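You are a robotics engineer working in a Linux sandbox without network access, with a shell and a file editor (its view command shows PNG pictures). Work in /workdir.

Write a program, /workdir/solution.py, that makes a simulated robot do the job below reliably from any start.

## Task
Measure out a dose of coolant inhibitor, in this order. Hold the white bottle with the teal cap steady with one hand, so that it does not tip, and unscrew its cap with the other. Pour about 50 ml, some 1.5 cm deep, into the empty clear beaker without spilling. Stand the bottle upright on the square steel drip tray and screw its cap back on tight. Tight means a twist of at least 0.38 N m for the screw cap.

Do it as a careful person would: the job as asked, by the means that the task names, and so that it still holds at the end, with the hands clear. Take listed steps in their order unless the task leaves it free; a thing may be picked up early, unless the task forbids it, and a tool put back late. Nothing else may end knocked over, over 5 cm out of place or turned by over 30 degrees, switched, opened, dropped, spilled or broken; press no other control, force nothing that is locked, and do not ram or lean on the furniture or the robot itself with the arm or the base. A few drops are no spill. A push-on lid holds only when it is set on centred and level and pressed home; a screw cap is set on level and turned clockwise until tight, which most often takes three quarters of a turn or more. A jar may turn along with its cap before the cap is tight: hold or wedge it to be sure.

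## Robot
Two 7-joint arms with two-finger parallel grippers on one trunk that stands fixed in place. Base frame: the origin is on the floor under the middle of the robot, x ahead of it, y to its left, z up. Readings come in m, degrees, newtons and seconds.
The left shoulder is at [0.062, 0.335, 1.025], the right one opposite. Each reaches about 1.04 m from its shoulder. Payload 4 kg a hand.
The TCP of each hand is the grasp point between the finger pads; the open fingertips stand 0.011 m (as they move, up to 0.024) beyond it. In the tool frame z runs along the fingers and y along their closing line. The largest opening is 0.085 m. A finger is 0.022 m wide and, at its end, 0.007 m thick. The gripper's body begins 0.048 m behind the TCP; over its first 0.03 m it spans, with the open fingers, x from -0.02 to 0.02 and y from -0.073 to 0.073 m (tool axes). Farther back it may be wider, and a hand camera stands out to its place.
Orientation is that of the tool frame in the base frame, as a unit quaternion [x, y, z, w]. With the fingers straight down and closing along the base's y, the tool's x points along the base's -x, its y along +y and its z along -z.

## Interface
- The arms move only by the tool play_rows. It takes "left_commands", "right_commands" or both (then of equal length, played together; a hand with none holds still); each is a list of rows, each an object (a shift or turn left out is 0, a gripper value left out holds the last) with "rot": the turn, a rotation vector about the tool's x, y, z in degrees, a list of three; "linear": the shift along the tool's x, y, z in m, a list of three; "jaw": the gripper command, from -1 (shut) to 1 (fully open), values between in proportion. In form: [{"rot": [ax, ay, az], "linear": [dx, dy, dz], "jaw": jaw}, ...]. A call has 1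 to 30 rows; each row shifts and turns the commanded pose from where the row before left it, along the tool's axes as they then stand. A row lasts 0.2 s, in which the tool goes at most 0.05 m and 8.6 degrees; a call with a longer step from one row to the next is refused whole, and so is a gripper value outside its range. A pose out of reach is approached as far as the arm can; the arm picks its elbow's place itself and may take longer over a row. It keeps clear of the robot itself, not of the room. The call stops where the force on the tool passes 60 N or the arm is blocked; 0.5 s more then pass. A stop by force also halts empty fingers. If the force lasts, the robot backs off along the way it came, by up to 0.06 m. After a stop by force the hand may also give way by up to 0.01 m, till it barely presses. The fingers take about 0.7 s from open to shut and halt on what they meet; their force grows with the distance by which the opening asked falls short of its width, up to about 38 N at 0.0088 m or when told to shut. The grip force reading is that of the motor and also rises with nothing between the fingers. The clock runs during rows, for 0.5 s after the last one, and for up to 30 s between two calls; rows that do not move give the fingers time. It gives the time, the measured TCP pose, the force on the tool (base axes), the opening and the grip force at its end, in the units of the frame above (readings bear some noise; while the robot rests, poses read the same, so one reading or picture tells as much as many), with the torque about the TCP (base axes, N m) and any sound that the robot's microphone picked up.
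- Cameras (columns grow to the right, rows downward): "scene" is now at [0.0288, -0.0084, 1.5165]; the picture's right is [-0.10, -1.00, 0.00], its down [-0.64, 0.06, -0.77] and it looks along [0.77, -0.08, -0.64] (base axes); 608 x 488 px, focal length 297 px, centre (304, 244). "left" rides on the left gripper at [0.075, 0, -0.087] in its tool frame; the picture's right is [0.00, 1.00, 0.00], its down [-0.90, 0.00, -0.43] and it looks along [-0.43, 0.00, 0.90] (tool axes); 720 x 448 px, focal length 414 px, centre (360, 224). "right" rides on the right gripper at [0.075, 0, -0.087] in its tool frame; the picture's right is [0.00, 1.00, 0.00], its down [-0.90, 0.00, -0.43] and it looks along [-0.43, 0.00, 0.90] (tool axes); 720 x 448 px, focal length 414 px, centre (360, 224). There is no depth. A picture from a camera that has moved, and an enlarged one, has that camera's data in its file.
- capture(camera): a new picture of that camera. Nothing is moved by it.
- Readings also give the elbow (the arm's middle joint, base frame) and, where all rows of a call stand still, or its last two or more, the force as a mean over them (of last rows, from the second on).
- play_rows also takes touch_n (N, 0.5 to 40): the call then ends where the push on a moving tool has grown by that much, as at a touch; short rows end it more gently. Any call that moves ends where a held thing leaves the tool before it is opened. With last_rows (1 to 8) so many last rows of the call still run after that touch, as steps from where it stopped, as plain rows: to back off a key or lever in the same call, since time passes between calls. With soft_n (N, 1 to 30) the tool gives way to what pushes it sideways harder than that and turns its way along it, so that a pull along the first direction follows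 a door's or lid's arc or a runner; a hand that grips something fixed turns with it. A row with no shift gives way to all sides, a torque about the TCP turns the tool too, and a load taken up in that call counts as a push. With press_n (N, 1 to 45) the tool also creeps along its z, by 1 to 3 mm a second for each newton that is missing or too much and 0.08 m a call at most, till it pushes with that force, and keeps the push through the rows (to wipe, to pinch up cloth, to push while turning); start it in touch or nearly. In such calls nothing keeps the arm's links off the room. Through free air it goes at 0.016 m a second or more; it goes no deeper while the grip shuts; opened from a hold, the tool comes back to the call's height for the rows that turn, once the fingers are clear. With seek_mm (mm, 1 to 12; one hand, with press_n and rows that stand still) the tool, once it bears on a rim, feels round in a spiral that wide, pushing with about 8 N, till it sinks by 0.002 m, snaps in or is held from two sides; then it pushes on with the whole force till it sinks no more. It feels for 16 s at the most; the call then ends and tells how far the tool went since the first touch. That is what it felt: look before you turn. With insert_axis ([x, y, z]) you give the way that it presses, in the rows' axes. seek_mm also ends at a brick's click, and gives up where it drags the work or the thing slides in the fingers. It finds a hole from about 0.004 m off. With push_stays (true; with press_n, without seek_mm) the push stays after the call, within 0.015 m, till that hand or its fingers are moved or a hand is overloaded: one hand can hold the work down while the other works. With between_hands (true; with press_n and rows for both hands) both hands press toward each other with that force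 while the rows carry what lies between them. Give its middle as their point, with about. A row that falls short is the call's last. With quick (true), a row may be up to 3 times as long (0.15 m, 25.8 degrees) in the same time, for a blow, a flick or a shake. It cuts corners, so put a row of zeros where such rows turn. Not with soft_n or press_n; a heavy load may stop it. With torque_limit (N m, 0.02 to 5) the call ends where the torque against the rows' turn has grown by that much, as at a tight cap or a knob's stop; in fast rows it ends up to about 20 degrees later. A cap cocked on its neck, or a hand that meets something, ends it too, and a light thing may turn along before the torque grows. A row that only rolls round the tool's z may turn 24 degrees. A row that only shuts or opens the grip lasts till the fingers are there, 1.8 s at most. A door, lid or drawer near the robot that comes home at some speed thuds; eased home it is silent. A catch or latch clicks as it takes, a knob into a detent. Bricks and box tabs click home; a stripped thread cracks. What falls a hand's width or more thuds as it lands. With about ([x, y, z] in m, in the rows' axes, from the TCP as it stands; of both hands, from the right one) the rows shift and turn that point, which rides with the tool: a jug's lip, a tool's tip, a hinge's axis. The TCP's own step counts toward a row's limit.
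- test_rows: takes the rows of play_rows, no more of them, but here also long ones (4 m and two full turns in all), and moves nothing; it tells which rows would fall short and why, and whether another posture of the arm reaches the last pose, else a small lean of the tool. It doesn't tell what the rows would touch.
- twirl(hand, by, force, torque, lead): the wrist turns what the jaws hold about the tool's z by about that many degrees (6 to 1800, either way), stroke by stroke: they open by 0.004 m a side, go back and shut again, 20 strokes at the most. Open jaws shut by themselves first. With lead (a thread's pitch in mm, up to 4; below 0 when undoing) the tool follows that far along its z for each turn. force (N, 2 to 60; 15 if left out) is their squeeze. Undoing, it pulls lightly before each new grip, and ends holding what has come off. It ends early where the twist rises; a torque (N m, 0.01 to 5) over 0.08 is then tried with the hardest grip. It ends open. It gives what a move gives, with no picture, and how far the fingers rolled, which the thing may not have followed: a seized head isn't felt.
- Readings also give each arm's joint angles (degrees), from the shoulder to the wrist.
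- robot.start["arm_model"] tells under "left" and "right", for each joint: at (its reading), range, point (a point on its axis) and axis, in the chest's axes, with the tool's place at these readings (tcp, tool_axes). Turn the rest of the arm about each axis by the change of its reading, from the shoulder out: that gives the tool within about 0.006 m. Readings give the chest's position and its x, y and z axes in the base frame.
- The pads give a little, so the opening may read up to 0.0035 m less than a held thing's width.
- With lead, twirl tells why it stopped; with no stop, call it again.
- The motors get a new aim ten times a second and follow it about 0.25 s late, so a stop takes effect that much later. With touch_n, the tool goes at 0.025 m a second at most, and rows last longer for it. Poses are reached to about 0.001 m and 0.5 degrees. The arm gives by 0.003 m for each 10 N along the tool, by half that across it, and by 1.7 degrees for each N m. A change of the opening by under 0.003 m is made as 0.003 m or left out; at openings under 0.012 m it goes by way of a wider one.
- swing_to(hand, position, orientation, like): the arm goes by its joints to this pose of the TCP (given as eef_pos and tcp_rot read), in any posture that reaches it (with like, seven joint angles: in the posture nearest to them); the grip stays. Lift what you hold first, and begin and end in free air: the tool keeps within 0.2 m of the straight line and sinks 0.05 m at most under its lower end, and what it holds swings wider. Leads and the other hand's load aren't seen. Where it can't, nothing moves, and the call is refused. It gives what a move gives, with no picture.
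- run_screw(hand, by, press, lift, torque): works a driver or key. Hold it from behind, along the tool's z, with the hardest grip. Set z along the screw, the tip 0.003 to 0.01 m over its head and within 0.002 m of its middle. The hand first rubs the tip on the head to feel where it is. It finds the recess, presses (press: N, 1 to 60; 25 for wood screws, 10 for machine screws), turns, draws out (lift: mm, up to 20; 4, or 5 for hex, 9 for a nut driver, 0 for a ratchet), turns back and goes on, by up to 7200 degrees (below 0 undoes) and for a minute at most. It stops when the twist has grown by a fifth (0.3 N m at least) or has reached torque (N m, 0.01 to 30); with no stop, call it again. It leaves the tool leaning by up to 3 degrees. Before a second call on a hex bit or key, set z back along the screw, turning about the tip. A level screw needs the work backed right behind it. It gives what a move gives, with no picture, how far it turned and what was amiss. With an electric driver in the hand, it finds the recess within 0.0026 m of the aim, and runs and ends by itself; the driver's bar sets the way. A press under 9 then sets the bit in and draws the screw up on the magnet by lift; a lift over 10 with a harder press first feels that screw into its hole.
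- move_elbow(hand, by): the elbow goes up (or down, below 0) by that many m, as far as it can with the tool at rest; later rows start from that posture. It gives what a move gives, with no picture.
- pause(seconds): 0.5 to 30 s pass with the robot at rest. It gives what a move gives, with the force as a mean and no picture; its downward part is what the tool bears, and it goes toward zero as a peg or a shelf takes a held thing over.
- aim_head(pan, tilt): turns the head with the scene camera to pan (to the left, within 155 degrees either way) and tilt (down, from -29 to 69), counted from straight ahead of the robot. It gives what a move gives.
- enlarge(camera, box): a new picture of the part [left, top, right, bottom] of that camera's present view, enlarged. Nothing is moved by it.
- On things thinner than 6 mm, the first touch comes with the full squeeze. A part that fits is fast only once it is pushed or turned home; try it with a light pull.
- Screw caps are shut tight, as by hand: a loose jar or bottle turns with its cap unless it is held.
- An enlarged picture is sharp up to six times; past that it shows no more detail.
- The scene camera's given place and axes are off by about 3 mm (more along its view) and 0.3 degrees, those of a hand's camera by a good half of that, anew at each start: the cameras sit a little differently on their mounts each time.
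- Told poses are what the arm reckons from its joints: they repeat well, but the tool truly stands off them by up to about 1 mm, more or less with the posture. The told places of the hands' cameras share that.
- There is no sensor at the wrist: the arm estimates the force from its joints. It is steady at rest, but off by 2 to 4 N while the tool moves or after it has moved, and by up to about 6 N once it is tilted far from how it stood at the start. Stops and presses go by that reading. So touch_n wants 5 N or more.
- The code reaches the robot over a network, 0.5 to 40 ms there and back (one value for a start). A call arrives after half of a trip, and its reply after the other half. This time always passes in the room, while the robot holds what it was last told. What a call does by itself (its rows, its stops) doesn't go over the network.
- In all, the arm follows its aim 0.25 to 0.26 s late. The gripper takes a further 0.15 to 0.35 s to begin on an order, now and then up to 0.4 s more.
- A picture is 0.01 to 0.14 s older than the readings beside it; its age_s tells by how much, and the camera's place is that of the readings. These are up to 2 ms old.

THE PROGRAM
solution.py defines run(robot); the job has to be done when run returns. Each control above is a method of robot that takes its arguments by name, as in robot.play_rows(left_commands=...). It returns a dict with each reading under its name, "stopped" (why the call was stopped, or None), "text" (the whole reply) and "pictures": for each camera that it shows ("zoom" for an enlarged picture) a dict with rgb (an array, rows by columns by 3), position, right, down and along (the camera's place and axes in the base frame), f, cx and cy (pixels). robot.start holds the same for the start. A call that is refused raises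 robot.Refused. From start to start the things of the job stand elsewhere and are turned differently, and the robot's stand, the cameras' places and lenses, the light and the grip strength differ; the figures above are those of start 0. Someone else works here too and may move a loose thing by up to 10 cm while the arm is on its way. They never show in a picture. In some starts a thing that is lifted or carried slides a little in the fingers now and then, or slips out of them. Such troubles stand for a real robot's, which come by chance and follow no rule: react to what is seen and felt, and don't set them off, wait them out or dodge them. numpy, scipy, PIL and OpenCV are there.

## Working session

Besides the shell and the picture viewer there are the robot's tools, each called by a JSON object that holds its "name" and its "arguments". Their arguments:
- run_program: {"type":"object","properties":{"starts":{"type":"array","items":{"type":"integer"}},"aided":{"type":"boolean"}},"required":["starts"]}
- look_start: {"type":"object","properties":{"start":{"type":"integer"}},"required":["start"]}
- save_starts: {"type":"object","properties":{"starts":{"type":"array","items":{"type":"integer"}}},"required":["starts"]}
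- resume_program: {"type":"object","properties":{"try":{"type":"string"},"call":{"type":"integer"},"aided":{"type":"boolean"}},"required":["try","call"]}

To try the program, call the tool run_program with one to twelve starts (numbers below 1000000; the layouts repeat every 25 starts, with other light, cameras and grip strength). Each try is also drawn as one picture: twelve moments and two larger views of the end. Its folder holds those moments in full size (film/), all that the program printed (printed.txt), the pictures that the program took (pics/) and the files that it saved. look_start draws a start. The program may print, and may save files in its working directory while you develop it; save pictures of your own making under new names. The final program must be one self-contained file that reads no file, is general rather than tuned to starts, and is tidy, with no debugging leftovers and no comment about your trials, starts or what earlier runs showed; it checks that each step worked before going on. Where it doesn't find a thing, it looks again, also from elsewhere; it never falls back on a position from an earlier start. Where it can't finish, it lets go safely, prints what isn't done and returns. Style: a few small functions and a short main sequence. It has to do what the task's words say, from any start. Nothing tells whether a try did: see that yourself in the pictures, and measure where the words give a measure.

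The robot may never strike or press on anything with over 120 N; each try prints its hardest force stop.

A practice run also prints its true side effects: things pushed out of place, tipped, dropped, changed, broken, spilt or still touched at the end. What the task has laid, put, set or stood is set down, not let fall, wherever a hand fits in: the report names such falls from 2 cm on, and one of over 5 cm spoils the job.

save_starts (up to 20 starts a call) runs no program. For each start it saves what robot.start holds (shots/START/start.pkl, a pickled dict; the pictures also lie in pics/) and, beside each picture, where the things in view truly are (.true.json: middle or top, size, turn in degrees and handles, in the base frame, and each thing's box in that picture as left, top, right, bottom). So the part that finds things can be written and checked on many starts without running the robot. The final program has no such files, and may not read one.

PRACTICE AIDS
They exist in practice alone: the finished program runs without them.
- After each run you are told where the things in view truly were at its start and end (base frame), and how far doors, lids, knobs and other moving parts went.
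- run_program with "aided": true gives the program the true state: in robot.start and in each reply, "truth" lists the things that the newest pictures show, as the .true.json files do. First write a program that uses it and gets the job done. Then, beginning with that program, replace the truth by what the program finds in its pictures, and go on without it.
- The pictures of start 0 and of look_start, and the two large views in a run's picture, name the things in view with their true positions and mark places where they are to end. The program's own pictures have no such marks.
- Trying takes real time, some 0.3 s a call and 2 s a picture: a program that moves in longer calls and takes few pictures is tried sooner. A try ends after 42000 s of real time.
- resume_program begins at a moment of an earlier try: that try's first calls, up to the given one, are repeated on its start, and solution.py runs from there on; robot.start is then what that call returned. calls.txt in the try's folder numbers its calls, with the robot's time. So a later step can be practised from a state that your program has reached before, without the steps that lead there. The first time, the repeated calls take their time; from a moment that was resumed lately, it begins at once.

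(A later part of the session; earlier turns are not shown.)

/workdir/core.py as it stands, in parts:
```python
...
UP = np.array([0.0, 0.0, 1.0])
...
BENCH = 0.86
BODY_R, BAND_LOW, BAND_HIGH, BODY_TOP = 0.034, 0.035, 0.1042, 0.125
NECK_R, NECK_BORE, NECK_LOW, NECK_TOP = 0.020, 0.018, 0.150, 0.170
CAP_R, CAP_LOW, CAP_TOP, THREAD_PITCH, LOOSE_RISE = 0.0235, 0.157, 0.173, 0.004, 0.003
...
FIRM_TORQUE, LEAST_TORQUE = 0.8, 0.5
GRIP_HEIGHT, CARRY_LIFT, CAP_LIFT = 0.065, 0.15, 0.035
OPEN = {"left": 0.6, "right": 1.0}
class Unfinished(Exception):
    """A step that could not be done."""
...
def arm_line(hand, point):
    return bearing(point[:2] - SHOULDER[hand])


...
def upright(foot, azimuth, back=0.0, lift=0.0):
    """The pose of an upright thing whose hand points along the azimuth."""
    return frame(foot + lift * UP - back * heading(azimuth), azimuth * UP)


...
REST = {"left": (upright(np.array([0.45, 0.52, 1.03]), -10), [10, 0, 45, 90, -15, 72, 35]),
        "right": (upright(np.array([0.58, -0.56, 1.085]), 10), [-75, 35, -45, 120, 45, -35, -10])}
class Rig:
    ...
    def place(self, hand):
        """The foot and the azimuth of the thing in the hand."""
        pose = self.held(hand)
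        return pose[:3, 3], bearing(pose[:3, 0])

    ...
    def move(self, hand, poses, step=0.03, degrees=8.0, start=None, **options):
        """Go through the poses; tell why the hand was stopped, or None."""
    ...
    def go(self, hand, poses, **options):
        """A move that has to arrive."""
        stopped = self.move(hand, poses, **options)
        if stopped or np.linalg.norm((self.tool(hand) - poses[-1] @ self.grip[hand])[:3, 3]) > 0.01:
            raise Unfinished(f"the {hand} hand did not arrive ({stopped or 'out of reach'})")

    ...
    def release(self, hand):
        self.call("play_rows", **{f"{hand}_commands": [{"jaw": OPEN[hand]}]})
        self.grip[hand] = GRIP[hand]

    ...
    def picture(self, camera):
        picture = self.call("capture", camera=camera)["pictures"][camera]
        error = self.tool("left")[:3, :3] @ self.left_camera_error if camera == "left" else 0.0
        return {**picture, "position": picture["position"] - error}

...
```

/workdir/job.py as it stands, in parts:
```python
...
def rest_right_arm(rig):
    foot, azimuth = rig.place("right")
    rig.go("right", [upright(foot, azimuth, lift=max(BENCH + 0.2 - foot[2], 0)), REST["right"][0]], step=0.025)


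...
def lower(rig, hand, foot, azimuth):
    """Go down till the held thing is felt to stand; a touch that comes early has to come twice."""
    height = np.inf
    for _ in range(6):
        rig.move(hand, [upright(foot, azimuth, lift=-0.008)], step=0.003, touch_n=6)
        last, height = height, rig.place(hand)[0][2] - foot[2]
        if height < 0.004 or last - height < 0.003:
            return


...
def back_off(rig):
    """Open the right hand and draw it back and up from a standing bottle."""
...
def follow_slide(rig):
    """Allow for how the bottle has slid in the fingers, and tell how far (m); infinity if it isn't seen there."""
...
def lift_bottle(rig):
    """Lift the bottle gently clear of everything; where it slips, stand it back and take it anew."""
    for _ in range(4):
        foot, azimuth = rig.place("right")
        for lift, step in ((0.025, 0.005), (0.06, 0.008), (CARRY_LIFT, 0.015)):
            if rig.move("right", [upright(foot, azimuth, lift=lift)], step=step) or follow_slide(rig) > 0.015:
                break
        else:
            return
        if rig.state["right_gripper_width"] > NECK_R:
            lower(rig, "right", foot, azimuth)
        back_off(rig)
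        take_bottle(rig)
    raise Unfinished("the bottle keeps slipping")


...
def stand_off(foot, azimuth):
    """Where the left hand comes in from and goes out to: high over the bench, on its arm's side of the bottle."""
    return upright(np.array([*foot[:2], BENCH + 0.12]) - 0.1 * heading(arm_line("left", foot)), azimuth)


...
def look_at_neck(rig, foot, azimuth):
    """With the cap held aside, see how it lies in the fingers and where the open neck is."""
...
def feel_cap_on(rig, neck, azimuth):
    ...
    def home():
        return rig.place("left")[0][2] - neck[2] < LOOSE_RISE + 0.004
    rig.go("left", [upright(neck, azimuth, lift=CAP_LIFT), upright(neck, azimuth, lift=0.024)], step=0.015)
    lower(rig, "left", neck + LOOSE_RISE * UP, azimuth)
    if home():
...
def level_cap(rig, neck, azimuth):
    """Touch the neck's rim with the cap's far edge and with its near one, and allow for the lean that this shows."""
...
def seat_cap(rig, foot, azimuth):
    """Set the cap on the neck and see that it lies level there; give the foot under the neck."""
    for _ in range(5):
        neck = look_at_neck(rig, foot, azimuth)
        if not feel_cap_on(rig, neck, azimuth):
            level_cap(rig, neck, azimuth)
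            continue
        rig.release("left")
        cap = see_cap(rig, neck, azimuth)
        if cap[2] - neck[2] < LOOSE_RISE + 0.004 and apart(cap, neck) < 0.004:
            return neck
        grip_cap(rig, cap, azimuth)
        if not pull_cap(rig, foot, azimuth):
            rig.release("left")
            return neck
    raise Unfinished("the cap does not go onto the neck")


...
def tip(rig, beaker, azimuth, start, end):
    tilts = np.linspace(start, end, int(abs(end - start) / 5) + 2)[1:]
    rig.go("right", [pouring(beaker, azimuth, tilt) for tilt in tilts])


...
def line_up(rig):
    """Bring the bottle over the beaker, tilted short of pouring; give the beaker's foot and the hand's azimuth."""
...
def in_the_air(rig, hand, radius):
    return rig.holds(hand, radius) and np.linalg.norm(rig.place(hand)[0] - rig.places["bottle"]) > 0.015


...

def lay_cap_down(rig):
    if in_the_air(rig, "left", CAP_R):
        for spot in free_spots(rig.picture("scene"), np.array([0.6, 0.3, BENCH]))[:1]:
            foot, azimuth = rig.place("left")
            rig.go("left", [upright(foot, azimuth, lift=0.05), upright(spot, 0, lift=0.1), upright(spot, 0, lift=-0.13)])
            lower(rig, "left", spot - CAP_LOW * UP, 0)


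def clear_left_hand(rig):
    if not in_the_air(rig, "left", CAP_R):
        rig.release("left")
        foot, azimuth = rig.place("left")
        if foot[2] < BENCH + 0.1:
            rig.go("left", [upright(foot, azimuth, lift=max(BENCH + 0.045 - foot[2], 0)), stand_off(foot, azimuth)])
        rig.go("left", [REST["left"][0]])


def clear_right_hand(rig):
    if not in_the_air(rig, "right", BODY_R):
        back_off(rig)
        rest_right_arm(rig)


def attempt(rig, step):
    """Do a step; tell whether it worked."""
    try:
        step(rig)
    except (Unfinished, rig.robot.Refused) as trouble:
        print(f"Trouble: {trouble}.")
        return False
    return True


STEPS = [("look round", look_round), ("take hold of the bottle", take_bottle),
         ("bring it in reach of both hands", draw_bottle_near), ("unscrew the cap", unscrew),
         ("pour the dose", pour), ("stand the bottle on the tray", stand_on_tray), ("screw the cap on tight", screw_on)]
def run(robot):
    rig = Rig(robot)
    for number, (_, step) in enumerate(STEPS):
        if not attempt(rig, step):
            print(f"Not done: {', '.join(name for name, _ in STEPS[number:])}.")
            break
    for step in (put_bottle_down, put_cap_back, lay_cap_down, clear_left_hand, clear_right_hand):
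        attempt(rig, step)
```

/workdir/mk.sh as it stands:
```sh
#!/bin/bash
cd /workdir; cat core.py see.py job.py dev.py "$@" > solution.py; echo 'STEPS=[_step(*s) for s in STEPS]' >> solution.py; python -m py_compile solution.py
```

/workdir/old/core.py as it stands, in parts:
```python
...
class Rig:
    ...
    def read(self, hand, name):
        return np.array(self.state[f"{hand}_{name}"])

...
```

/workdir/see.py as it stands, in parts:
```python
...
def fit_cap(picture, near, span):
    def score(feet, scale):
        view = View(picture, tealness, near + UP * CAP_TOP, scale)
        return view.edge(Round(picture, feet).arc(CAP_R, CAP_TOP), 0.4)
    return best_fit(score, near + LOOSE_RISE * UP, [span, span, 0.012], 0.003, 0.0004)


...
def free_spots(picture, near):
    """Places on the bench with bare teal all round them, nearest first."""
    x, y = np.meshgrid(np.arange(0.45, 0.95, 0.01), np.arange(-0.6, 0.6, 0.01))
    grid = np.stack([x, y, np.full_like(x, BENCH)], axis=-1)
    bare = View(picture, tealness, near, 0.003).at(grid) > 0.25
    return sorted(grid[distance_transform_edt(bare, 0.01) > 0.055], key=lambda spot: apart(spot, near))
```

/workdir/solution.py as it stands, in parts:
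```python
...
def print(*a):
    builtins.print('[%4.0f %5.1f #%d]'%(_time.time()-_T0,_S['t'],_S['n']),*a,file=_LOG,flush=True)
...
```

View /workdir/v/m.png

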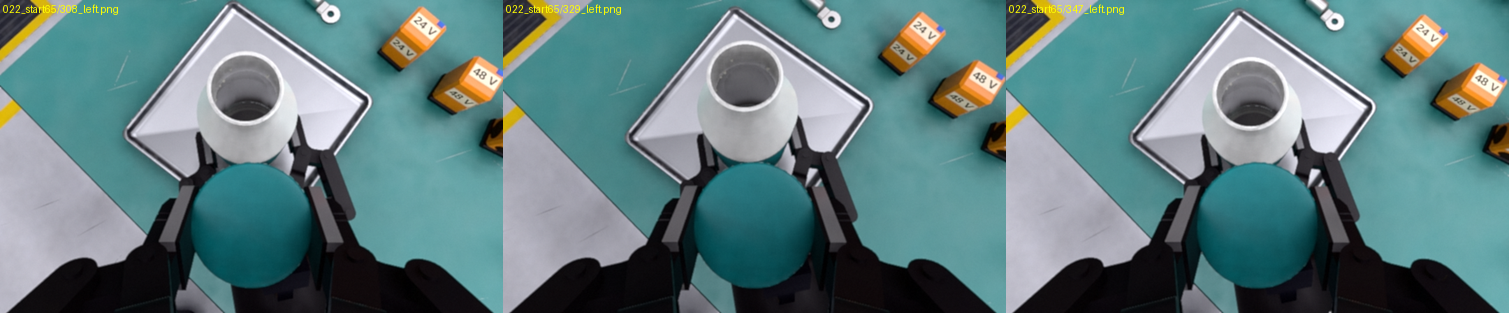

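```bash
cd /workdir && for f in core see job; do cp $f.py old/${f}_022.py; done && python - <<'E'
def rep(a,b):
    global j
    assert j.count(a)==1,(a,j.count(a)); j=j.replace(a,b)
j=open('see.py').read()
rep('[span, span, 0.012], 0.003, 0.0004)','[span, span, 0.012], 0.001, 0.0004)')
open('see.py','w').write(j)
j=open('core.py').read()
rep('''GRIP_HEIGHT, CARRY_LIFT, CAP_LIFT = 0.065, 0.15, 0.035''','''GRIP_HEIGHT, CARRY_LIFT, CAP_LIFT, SEATED_BELOW = 0.065, 0.15, 0.035, 0.0085''')
open('core.py','w').write(j)
j=open('job.py').read()
rep('''neck[2] < LOOSE_RISE + 0.004

''' if False else '''[0][2] - neck[2] < LOOSE_RISE + 0.004''','''[0][2] - neck[2] < SEATED_BELOW''')
rep('''cap[2] - neck[2] < LOOSE_RISE + 0.004 and''','''cap[2] - neck[2] < SEATED_BELOW and''')
rep('''    height = np.inf
    for _ in range(6):
        rig.move(hand, [upright(foot, azimuth, lift=-0.008)], step=0.003, touch_n=6)
        last, height = height, rig.place(hand)[0][2] - foot[2]
        if height < 0.004 or''','''    height = np.inf
    for _ in range(6):
        rig.move(hand, [upright(foot, azimuth, lift=-0.008)], step=0.003, touch_n=6)
        last, height = height, rig.place(hand)[0][2] - foot[2]
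        if height < 0.004 or''')
rep('''            if rig.move("right", [upright(foot, azimuth, lift=lift)], step=step) or follow_slide(rig) > 0.015:
                break
        else:
            return
        if rig.state["right_gripper_width"] > NECK_R:
''','''            stopped = rig.move("right", [upright(foot, azimuth, lift=lift)], step=step) or ""
            if stopped or follow_slide(rig) > 0.015:
                break
        else:
            return
        if "left the tool" not in stopped and rig.state["right_gripper_width"] > NECK_R:
''')
a=j.index('def lay_cap_down'); b=j.index('def attempt')
j=j[:a]+'''def clear_left_hand(rig):
    if not in_the_air(rig, "left", CAP_R):
        rig.release("left")
    foot, azimuth = rig.place("left")
    if foot[2] < BENCH + 0.1:
        rig.go("left", [upright(foot, azimuth, lift=max(BENCH + 0.045 - foot[2], 0)), stand_off(foot, azimuth)])
    rig.go("left", [REST["left"][0]])


def clear_right_hand(rig):
    if not in_the_air(rig, "right", BODY_R):
        back_off(rig)
        rest_right_arm(rig)


def lay_cap_down(rig):
    if in_the_air(rig, "left", CAP_R):
        for spot in free_spots(rig.picture("scene"), np.array([0.6, 0.3, BENCH]))[:1]:
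            azimuth = arm_line("left", spot)
            rig.go("left", [upright(spot, azimuth, lift=0.1), upright(spot, azimuth, lift=0.03 - CAP_LOW)])
            lower(rig, "left", spot - CAP_LOW * UP, azimuth)
            rig.release("left")
            clear_left_hand(rig)


'''+j[b:]
rep('''(put_bottle_down, put_cap_back, lay_cap_down, clear_left_hand, clear_right_hand)''','''(put_bottle_down, put_cap_back, clear_left_hand, clear_right_hand, lay_cap_down)''')
open('job.py','w').write(j)
E
cat > x_fail.py <<'E'
# exercise the put-away: the cap never seats / the pour fails in the air
_rng=np.random.default_rng(int(_T0*1000)%100000)
def pour(rig):
    lift_bottle(rig)
    beaker, azimuth = line_up(rig)
    if beaker[1]<-0.3: raise Unfinished('fake pour failure')
    tip(rig, beaker, azimuth, 40, 0)
STEPS[4]=('dry pour',pour)
_seat=seat_cap
def seat_cap(rig,foot,az):
    if rig.places['beaker'][1]<-0.3: return _seat(rig,foot,az)
    level_cap(rig,look_at_neck(rig,foot,az),az); raise Unfinished('fake seat failure')
E
./mk.sh x_fail.py
```

```text
(no output)
```

{"name": "run_program", "arguments": {"starts": [65,74,67,68,57,3], "aided": true}}

```text
start 65: the program ran to its end; ended at 201 s after 129 calls; force stops 0; side effects: none; picture: runs/023_start65/film.png
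truly, at the start (base frame, m): inhibitor bottle middle [0.784, -0.059, 0.945], turned -59.0 degrees; clean beaker middle [0.669, -0.382, 0.908], turned -73.0 degrees; drip tray top [0.771, 0.3, 0.867], turned -173.0 degrees
truly, at the end (base frame, m): inhibitor bottle middle [0.672, 0.036, 0.945], turned -53.0 degrees; clean beaker middle [0.669, -0.382, 0.908], turned -73.0 degrees; drip tray top [0.771, 0.3, 0.867], turned -173.0 degrees; insulated screwdriver middle [0.9, -0.651, 0.874], turned -90.0 degrees
truly, parts that move: relay tester test button slides from 0 (shut) to 4 (open) mm: -0 at the start, -0 to -0 on the way, -0 at the end; fuse tester power switch turns from 0 (shut) to 50 (open) degrees: -0 at the start, -0 to -0 on the way, -0 at the end; relay tester volts dial turns from 0 (shut) to 140 (open) degrees: 0 at the start, 0 to 0 on the way, 0 at the end; relay tester power switch turns from 0 (shut) to 50 (open) degrees: -0 at the start, -0 to -0 on the way, -0 at the end

start 74: the program ran to its end; ended at 193 s after 127 calls; force stops 0; side effects: none; picture: runs/023_start74/film.png
truly, at the start (base frame, m): inhibitor bottle middle [0.85, 0.011, 0.945], turned 173.0 degrees; clean beaker middle [0.771, -0.364, 0.908], turned 38.0 degrees; drip tray top [0.747, 0.282, 0.867], turned 65.0 degrees
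truly, at the end (base frame, m): inhibitor bottle middle [0.674, 0.032, 0.945], turned 170.0 degrees; clean beaker middle [0.771, -0.364, 0.908], turned 38.0 degrees; drip tray top [0.747, 0.282, 0.867], turned 65.0 degrees; insulated screwdriver middle [0.9, -0.601, 0.874], turned -90.0 degrees
truly, parts that move: relay tester test button slides from 0 (shut) to 4 (open) mm: -0 at the start, -0 to -0 on the way, -0 at the end; relay tester volts dial turns from 0 (shut) to 140 (open) degrees: 0 at the start, 0 to 0 on the way, 0 at the end; fuse tester power switch turns from 0 (shut) to 50 (open) degrees: -0 at the start, -0 to -0 on the way, -0 at the end; relay tester power switch turns from 0 (shut) to 50 (open) degrees: -0 at the start, -0 to -0 on the way, -0 at the end; fuse tester test button slides from 0 (shut) to 4 (open) mm: -0 at the start, -0 to -0 on the way, -0 at the end; marker printer power switch turns from 0 (shut) to 50 (open) degrees: -0 at the start, -0 to -0 on the way, -0 at the end; marker printer print button slides from 0 (shut) to 4 (open) mm: -0 at the start, -0 to -0 on the way, -0 at the end

start 67: the program ran to its end; ended at 177 s after 114 calls; force stops 0; side effects: none; picture: runs/023_start67/film.png
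truly, at the start (base frame, m): inhibitor bottle middle [0.619, 0.198, 0.945], turned 136.0 degrees; clean beaker middle [0.604, -0.262, 0.908], turned 114.0 degrees; drip tray top [0.673, 0.482, 0.867], turned -133.0 degrees; screw cap middle [0.619, 0.198, 1.025], turned 136.0 degrees
truly, at the end (base frame, m): inhibitor bottle middle [0.65, 0.459, 0.953], turned 147.0 degrees; clean beaker middle [0.604, -0.262, 0.908], turned 114.0 degrees; drip tray top [0.673, 0.482, 0.867], turned -133.0 degrees; insulated screwdriver middle [0.85, -0.551, 0.874], turned -90.0 degrees; drip tray middle [0.673, 0.482, 0.869], turned -133.0 degrees; screw cap middle [0.603, 0.303, 0.868], turned 25.0 degrees; terminal block middle [0.93, -0.55, 0.882], turned -90.0 degrees
truly, parts that move: relay tester volts dial turns from 0 (shut) to 140 (open) degrees: 0 at the start, 0 to 0 on the way, 0 at the end; relay tester power switch turns from 0 (shut) to 50 (open) degrees: -0 at the start, -0 to -0 on the way, -0 at the end; relay tester test button slides from 0 (shut) to 4 (open) mm: -0 at the start, -0 to -0 on the way, -0 at the end; panel bench door turns from 0 (shut) to 115 (open) degrees: 0 at the start, 0 to 0 on the way, 0 at the end

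start 68: the program ran to its end; ended at 252 s after 176 calls; force stops 0; side effects: none; picture: runs/023_start68/film.png
truly, at the start (base frame, m): inhibitor bottle middle [0.708, -0.103, 0.945], turned -77.0 degrees; clean beaker middle [0.712, -0.215, 0.908], turned 104.0 degrees; drip tray top [0.648, 0.206, 0.867], turned -52.0 degrees; screw cap middle [0.708, -0.103, 1.025], turned -77.0 degrees
truly, at the end (base frame, m): inhibitor bottle middle [0.607, 0.176, 0.953], turned 8.0 degrees; clean beaker middle [0.712, -0.215, 0.908], turned 104.0 degrees; drip tray top [0.648, 0.206, 0.867], turned -52.0 degrees; insulated screwdriver middle [0.85, -0.551, 0.874], turned -90.0 degrees; screw cap middle [0.586, 0.361, 0.868], turned -97.0 degrees; terminal block middle [0.93, -0.55, 0.882], turned -90.0 degrees
truly, parts that move: fuse tester power switch turns from 0 (shut) to 50 (open) degrees: -0 at the start, -0 to -0 on the way, -0 at the end; relay tester test button slides from 0 (shut) to 4 (open) mm: -0 at the start, -0 to -0 on the way, -0 at the end; fuse tester test button slides from 0 (shut) to 4 (open) mm: -0 at the start, -0 to -0 on the way, -0 at the end; relay tester volts dial turns from 0 (shut) to 140 (open) degrees: 0 at the start, 0 to 0 on the way, 0 at the end; relay tester power switch turns from 0 (shut) to 50 (open) degrees: -0 at the start, -0 to -0 on the way, -0 at the end; marker printer power switch turns from 0 (shut) to 50 (open) degrees: -0 at the start, -0 to -0 on the way, -0 at the end; panel bench door turns from 0 (shut) to 115 (open) degrees: 0 at the start, 0 to 0 on the way, 0 at the end

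start 57: the program ran to its end; ended at 183 s after 129 calls; force stops 0; side effects: none; picture: runs/023_start57/film.png
truly, at the start (base frame, m): inhibitor bottle middle [0.66, -0.143, 0.945], turned -85.0 degrees; clean beaker middle [0.767, -0.024, 0.908], turned -160.0 degrees; drip tray top [0.707, 0.169, 0.867], turned 121.0 degrees; screw cap middle [0.66, -0.143, 1.025], turned -85.0 degrees
truly, at the end (base frame, m): inhibitor bottle middle [0.677, 0.145, 0.953], turned -65.0 degrees; clean beaker middle [0.767, -0.024, 0.908], turned -160.0 degrees; drip tray top [0.707, 0.169, 0.867], turned 121.0 degrees; insulated screwdriver middle [0.9, -0.601, 0.874], turned -90.0 degrees; screw cap middle [0.645, 0.314, 0.868], turned -168.0 degrees
truly, parts that move: fuse tester power switch turns from 0 (shut) to 50 (open) degrees: -0 at the start, -0 to -0 on the way, -0 at the end; relay tester test button slides from 0 (shut) to 4 (open) mm: -0 at the start, -0 to -0 on the way, -0 at the end; relay tester volts dial turns from 0 (shut) to 140 (open) degrees: 0 at the start, 0 to 0 on the way, 0 at the end; relay tester power switch turns from 0 (shut) to 50 (open) degrees: -0 at the start, -0 to -0 on the way, -0 at the end; fuse tester test button slides from 0 (shut) to 4 (open) mm: -0 at the start, -0 to -0 on the way, -0 at the end; panel bench door turns from 0 (shut) to 115 (open) degrees: 0 at the start, 0 to 0 on the way, 0 at the end

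start 3: the program ran to its end; ended at 201 s after 136 calls; force stops 0; side effects: none; picture: runs/023_start3/film.png
truly, at the start (base frame, m): inhibitor bottle middle [0.765, -0.038, 0.945], turned 49.0 degrees; clean beaker middle [0.66, -0.249, 0.908], turned 11.0 degrees; drip tray top [0.774, 0.362, 0.867], turned -100.0 degrees
truly, at the end (base frame, m): inhibitor bottle middle [0.759, 0.35, 0.953], turned 85.0 degrees; clean beaker middle [0.66, -0.249, 0.908], turned 11.0 degrees; drip tray top [0.775, 0.367, 0.867], turned -102.0 degrees; insulated screwdriver middle [0.9, -0.601, 0.874], turned -90.0 degrees
truly, parts that move: relay tester test button slides from 0 (shut) to 4 (open) mm: -0 at the start, -0 to -0 on the way, -0 at the end; fuse tester power switch turns from 0 (shut) to 50 (open) degrees: -0 at the start, -0 to -0 on the way, -0 at the end; relay tester volts dial turns from 0 (shut) to 140 (open) degrees: 0 at the start, 0 to 0 on the way, 0 at the end; relay tester power switch turns from 0 (shut) to 50 (open) degrees: -0 at the start, -0 to -0 on the way, -0 at the end; fuse tester test button slides from 0 (shut) to 4 (open) mm: -0 at the start, -0 to -0 on the way, -0 at the end; lug press ram slides from 0 (shut) to 80 (open) mm: -0 at the start, -0 to -0 on the way, -0 at the end; panel bench door turns from 0 (shut) to 115 (open) degrees: 0 at the start, 0 to 0 on the way, 0 at the end
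```

```bash
cd /workdir && python sm.py 023 | cut -c1-900; sed -n '/stand the bottle on/,$p' runs/023_start3/log.txt | cut -c1-190; grep -h -B2 sight_cap runs/023_*/log.txt | cut -c1-120
```

```text
== 023_start3 424s: #27 fit_beaker q-0.01; #34 slide 1.6 slide [-1.4, 0.5, -0.4] lean 0.0 tilt 0; #38 lower right dz 0.6; #72 slide 4.2 slide [2.9, -0.3, -4.0] lean -3.0 tilt 4; az2; #87 slide 11.4 slide [4.1, -0.1, -11.0] lean -5.4 tilt 2; #91 lower right dz 0.6; #104 lower left dz 18.8; #108 lower left dz 11.6; #109 level_cap lean now 10.0; #109 Trouble: fake seat failure.; #109 Not done: screw the cap on tight.; #117 lower left dz 16.5; #121 lower left dz 12.9; #122 level_cap lean now 17.6; #122 Trouble: fake seat failure.; #132 lower left dz 23.3; #133    MOVED tray [0.774, 0.362, 0.869] [0.775, 0.367, 0.869] 0
     strokes | -1 -0 -0 | |  depth 
== 023_start57 355s: #33 lower right dz 0.3; az20; #85 lower right dz 1.0; #98 lower left dz 14.9; #102 lower left dz 14.4; #103 level_cap lean now 0.9; #103 Trouble: fake seat failure.; #103 Not done: screw the cap on tight.; #111 lower left dz 14.3; #115 lower left dz 14.6; #116 level_cap lean now 0.1; #116 Trouble: fake seat failure.; #125 lower left dz 9.0
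     strokes | -0 -0 -0 | |  depth 
== 023_start65 380s: #13 fit_bottle q0.67; #36 lower right dz 0.2; az0; #77 Trouble: fake pour failure.; #77 Not done: dry pour, stand the bottle on the tray, screw the cap on tight.; #85 lower right dz 0.1; #97 lower left dz 11.5; #99 feel_cap_on True [-1.6, -0.6, 2.2] cap-b [0.0, 0.0, 3.0] tilt 0/0
     strokes | -0 -1 -0 | 96 96 69 7  depth 
== 023_start67 346s: #50 slide 4.8 slide [1.9, 0.4, -4.7] lean -2.3 tilt 3; az0; #65 slide 8.6 slide [3.4, -0.1, -8.3] lean -4.1 tilt 2; #69 lower right dz 2.1; #82 lower left dz 14.6; #86 lower left dz 15.2; #87 level_cap lean now -0.7; #87 Trouble: fake seat failure.; #87 Not done: screw the cap on tight.; #95 lower left dz 14.9; #99 lower left dz 14.5; #100 level_cap lean now 0.2; #100 Trouble: fake seat failure.; #110 lower left dz 10.0
     strokes | -0 0 0 | |  depth 
== 023_start68 541s: #20 slide 12.5 slide [1.9, 0.1, -12.4] lean -0.2 tilt 0; #24 slide 16.1 slide [4.2, 0.5, -16.0] lean -2.5 tilt 2; #26 lower right dz 0.3; #30 fit_bottle q0.22; #45 slide 0.3 slide [-0.2, -0.3, 0.1] lean 0.2 tilt 0; #50 fit_beaker q0.29; #56 slide 8.8 slide [-2.8, 1.1, -7.7] lean -1.1 tilt 1; #60 lower right dz 0.1; #92 slide 25.0 slide [4.6, -0.1, -24.7] lean -0.9 tilt 1; #93 lower right dz 0.7; #96 fit_beaker q-0.14; #112 slide 0.2 slide [-0.1, 0.0, 0.2] lean 0.0 tilt 0; #114 slide 2.3 slide [0.8, 0.0, -2.1] lean -1.4 tilt 1; #119 slide 4.6 slide [2.0, -0.4, -4.3] lean -2.9 tilt 2; az5; #128 slide 10.7 slide [4.5, -0.1, -10.0] lean -6.1 tilt 3; #132 lower right dz 2.6; #145 lower left dz 14.3; #149 lower left dz 14.5; #150 level_cap lean now 0.0; #150 Trouble: fake seat failure.; #150 Not done: screw the cap on tight.; #158 lower left dz 14.5; #162 lower left dz 14.
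     strokes | 0 0 0 | |  depth 
== 023_start74 373s: #36 lower right dz 1.1; az0; #77 Trouble: fake pour failure.; #77 Not done: dry pour, stand the bottle on the tray, screw the cap on tight.; #85 lower right dz 0.3; #96 lower left dz -0.0; #97 feel_cap_on True [-0.2, 0.3, -0.0] cap-b [0.0, 0.0, 3.0] tilt 0/0
     strokes | -0 -1 -0 | 96 96 84 2  depth 
[ 232 114.4 #80] == stand the bottle on the tray
[ 232 114.4 #81] way_in 60
[ 252 122.1 #85] fit_tray [783.0, 368.0, 867.0] q0.99 moved [0.0, 0.0, 0.0] err [9.4, 5.9, 7.0]
[ 255 123.0 #87] follow_slide 11.4 slide [4.1, -0.1, -11.0] lean -5.4 tilt 2 err [0.7, -0.6, 0.8]
[ 269 128.9 #91]    ! play_rows stopped in row 10 (right hand): the force on the tool changed by as much as was asked; the commanded pose now  []
[ 269 128.9 #91] lower right dz 0.6
[ 273 130.9 #94] fit_bottle [761.0, 345.0, 867.0] q0.97 moved [2.2, 1.2, 0.0] err [1.6, 0.7, -1.0]
[ 277 132.8 #96] close_in True r [758.4, 343.1, 867.5] az60.2 F[-1.8, -0.6, 0.9] T[0.22, 0.1, 0.2] w0.0652 q[20, 89, -74, 42, 30, -1, 48]
[ 277 132.8 #96] == screw the cap on tight
[ 278 132.8 #97] stroke_ends [-47.  49.]
[ 290 137.2 #100] fit_cap [717.0, 296.0, 904.0] q0.84 moved [-0.9, -1.4, 2.6] err [-0.1, 1.4, 5.6]
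[ 290 137.2 #100] fit_neck [759.0, 346.0, 867.0] q0.95 moved [0.1, 2.9, 0.0] err [-0.4, 1.0, -1.0]
[ 302 142.5 #103]    ! play_rows stopped in row 6 (left hand): the force on the tool changed by as much as was asked; the commanded pose now li []
[ 305 143.7 #104]    ! play_rows stopped in row 3 (left hand): the force on the tool changed by as much as was asked; the commanded pose now li []
[ 305 143.7 #104] lower left dz 18.8
[ 315 148.0 #107]    ! play_rows stopped in row 9 (left hand): the force on the tool changed by as much as was asked; the commanded pose now li []
[ 318 149.2 #108]    ! play_rows stopped in row 4 (left hand): the force on the tool changed by as much as was asked; the commanded pose now li []
[ 318 149.2 #108] lower left dz 11.6
[ 320 150.3 #109] level_cap lean now 10.0
[ 320 150.3 #109] Trouble: fake seat failure.
[ 320 150.3 #109] Not done: screw the cap on tight.
[ 321 150.3 #110] stroke_ends [-47.  49.]
[ 329 153.2 #113] fit_cap [719.0, 298.0, 903.0] q0.85 moved [-0.9, -0.6, 0.3] err [-0.6, 0.7, 3.0]
[ 329 153.2 #113] fit_neck [759.0, 346.0, 867.0] q0.96 moved [0.2, 3.3, 0.0] err [-0.3, 1.4, -1.0]
[ 340 158.5 #116]    ! play_rows stopped in row 7 (left hand): the force on the tool changed by as much as was asked; the commanded pose now li []
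[ 343 159.7 #117]    ! play_rows stopped in row 4 (left hand): the force on the tool changed by as much as was asked; the commanded pose now li []
[ 343 159.7 #117] lower left dz 16.5
[ 353 163.8 #120]    ! play_rows stopped in row 8 (left hand): the force on the tool changed by as much as was asked; the commanded pose now li []
[ 357 164.9 #121]    ! play_rows stopped in row 3 (left hand): the force on the tool changed by as much as was asked; the commanded pose now li []
[ 357 164.9 #121] lower left dz 12.9
[ 360 166.1 #122] level_cap lean now 17.6
[ 360 166.1 #122] Trouble: fake seat failure.
[ 419 192.2 #131]    ! play_rows stopped in row 5 (left hand): the force on the tool changed by as much as was asked; the commanded pose now li []
[ 421 193.3 #132]    ! play_rows stopped in row 3 (left hand): the force on the tool changed by as much as was asked; the commanded pose now li []
[ 421 193.3 #132] lower left dz 23.3
[ 424 193.3 #133]    MOVED tray [0.774, 0.362, 0.869] [0.775, 0.367, 0.869] 0
[ 115  62.8 #47] fit_cap [668.0, 29.0, 859.0] q0.89 moved [-1.8, 0.1, -0.7] err [-1.2, -0.7, -0.7]
[ 121  66.1 #49] fit_cap [668.0, 31.0, 859.0] q0.91 moved [-1.2, 1.6, -1.2] err [-0.7, 0.8, -1.2]
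[ 121  66.1 #49] sight_cap [668.7, 29.8, 860.0] camerr [-1.4, 0.1, 0.3]
--
[  94  53.8 #42] fit_cap [652.0, 320.0, 865.0] q0.84 moved [1.8, 0.3, 5.2] err [1.6, 0.8, 5.2]
[ 100  57.1 #44] fit_cap [650.0, 319.0, 864.0] q0.90 moved [0.3, -0.8, 4.1] err [0.2, -0.3, 4.1]
[ 100  57.1 #44] sight_cap [650.4, 319.9, 860.0] camerr [3.0, 0.9, -3.7]
--
[  94  51.9 #45] fit_cap [671.0, 33.0, 859.0] q0.71 moved [1.9, 3.4, -0.6] err [-1.8, 0.5, -0.6]
[ 100  55.2 #47] fit_cap [673.0, 35.0, 859.0] q0.82 moved [3.6, 4.6, -1.0] err [-0.1, 1.7, -1.0]
[ 100  55.2 #47] sight_cap [672.6, 33.3, 860.0] camerr [-1.5, -0.7, 0.1]
--
[  54  34.9 #25] fit_cap [618.0, 196.0, 858.0] q0.73 moved [-2.9, 0.6, -2.0] err [-2.5, -1.0, -2.0]
[  62  38.4 #27] fit_cap [620.0, 199.0, 857.0] q0.80 moved [-1.4, 3.4, -3.2] err [-1.0, 1.9, -3.2]
[  62  38.4 #27] sight_cap [620.5, 196.8, 860.0] camerr [-3.1, -0.5, 1.2]
--
[ 184 100.0 #69] fit_cap [670.0, 24.0, 861.0] q0.74 moved [0.7, 3.9, 0.6] err [-0.7, 2.9, 0.6]
[ 192 103.4 #71] fit_cap [674.0, 21.0, 859.0] q0.87 moved [4.5, 1.3, -1.4] err [3.1, 0.2, -1.4]
[ 192 103.4 #71] sight_cap [671.1, 20.8, 860.0] camerr [0.1, -3.1, 0.5]
--
[  93  53.4 #45] fit_cap [670.0, 33.0, 859.0] q0.77 moved [0.8, 2.1, -1.2] err [-2.9, 0.5, -1.2]
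[ 100  56.7 #47] fit_cap [673.0, 34.0, 858.0] q0.88 moved [3.6, 3.1, -2.1] err [-0.1, 1.6, -2.1]
[ 100  56.7 #47] sight_cap [672.0, 31.8, 860.0] camerr [-2.1, -1.4, 0.7]
```

View /workdir/runs/023_start3/film.png

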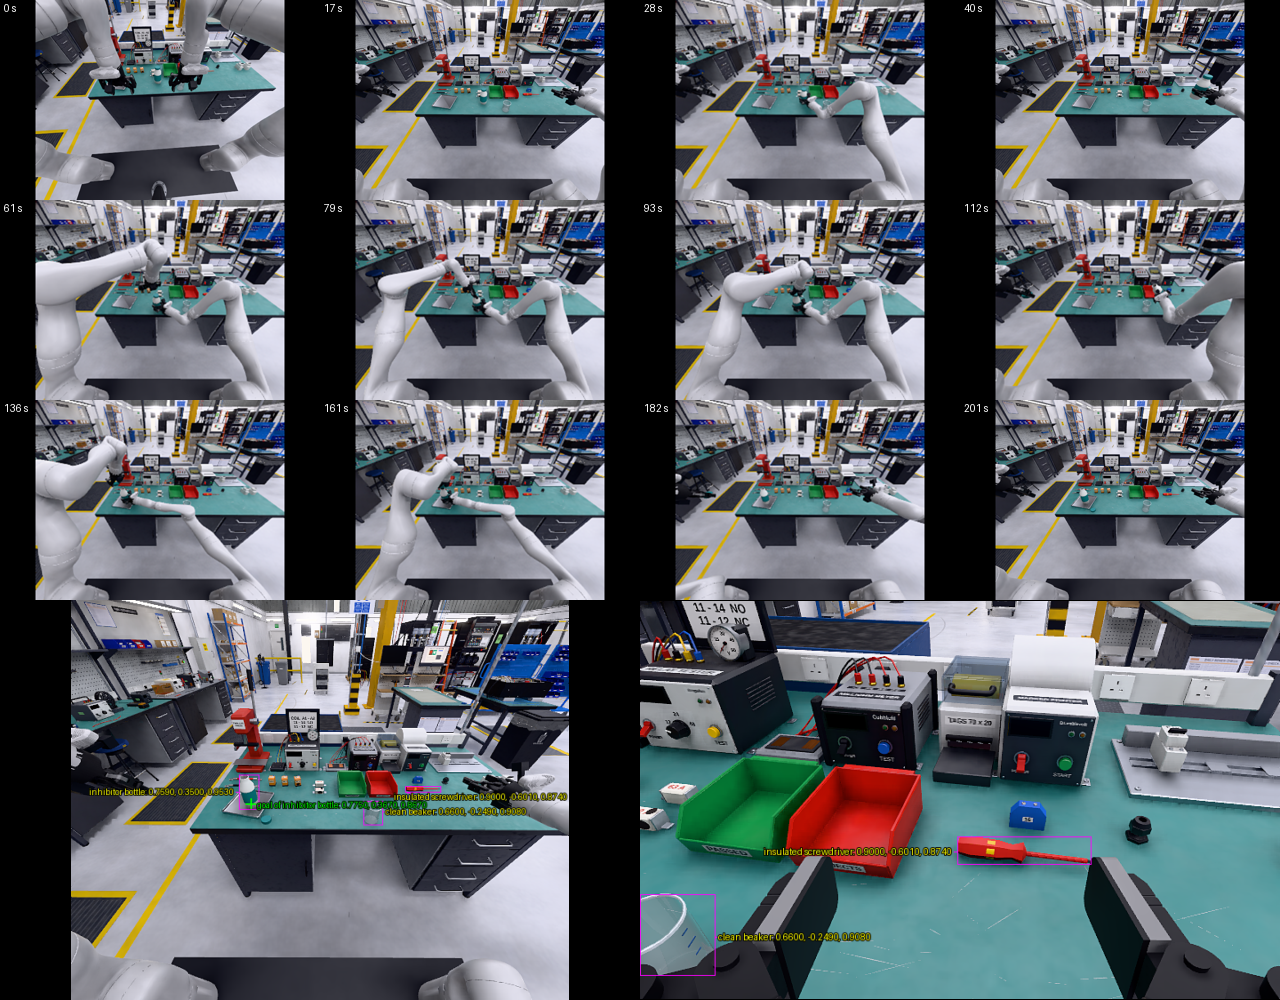

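```bash
cd /workdir && cat core.py see.py job.py > solution.py && python - <<'E'
import ast,re
s=open('solution.py').read(); t=ast.parse(s)
used={n.id for n in ast.walk(t) if isinstance(n,ast.Name) and isinstance(n.ctx,ast.Load)}|{n.attr for n in ast.walk(t) if isinstance(n,ast.Attribute)}
defs={n.id for n in ast.walk(t) if isinstance(n,ast.Name) and isinstance(n.ctx,ast.Store)}|{n.name for n in ast.walk(t) if isinstance(n,(ast.FunctionDef,ast.ClassDef))}|{a.arg for n in ast.walk(t) if isinstance(n,ast.arguments) for a in n.args}
print('unused',defs-used); print([(i+1,len(l)) for i,l in enumerate(s.split('\n')) if len(l)>120]); print(len(s.split('\n')))
print(re.findall(r'open\(|truth|print\(.*',s))
E
md5sum solution.py; cp solution.py old/final_024.py
```

```text
unused {'run', '_', '__init__'}
[]
892
['print(f"The dose stands {1000 * depth:.1f} mm deep.")', 'print(f"Trouble: {trouble}.")', 'print(f"Not done: {\', \'.join(name for name, _ in STEPS[number:])}.")']
5227da301a4f878307df7a686a494e8c  solution.py
```

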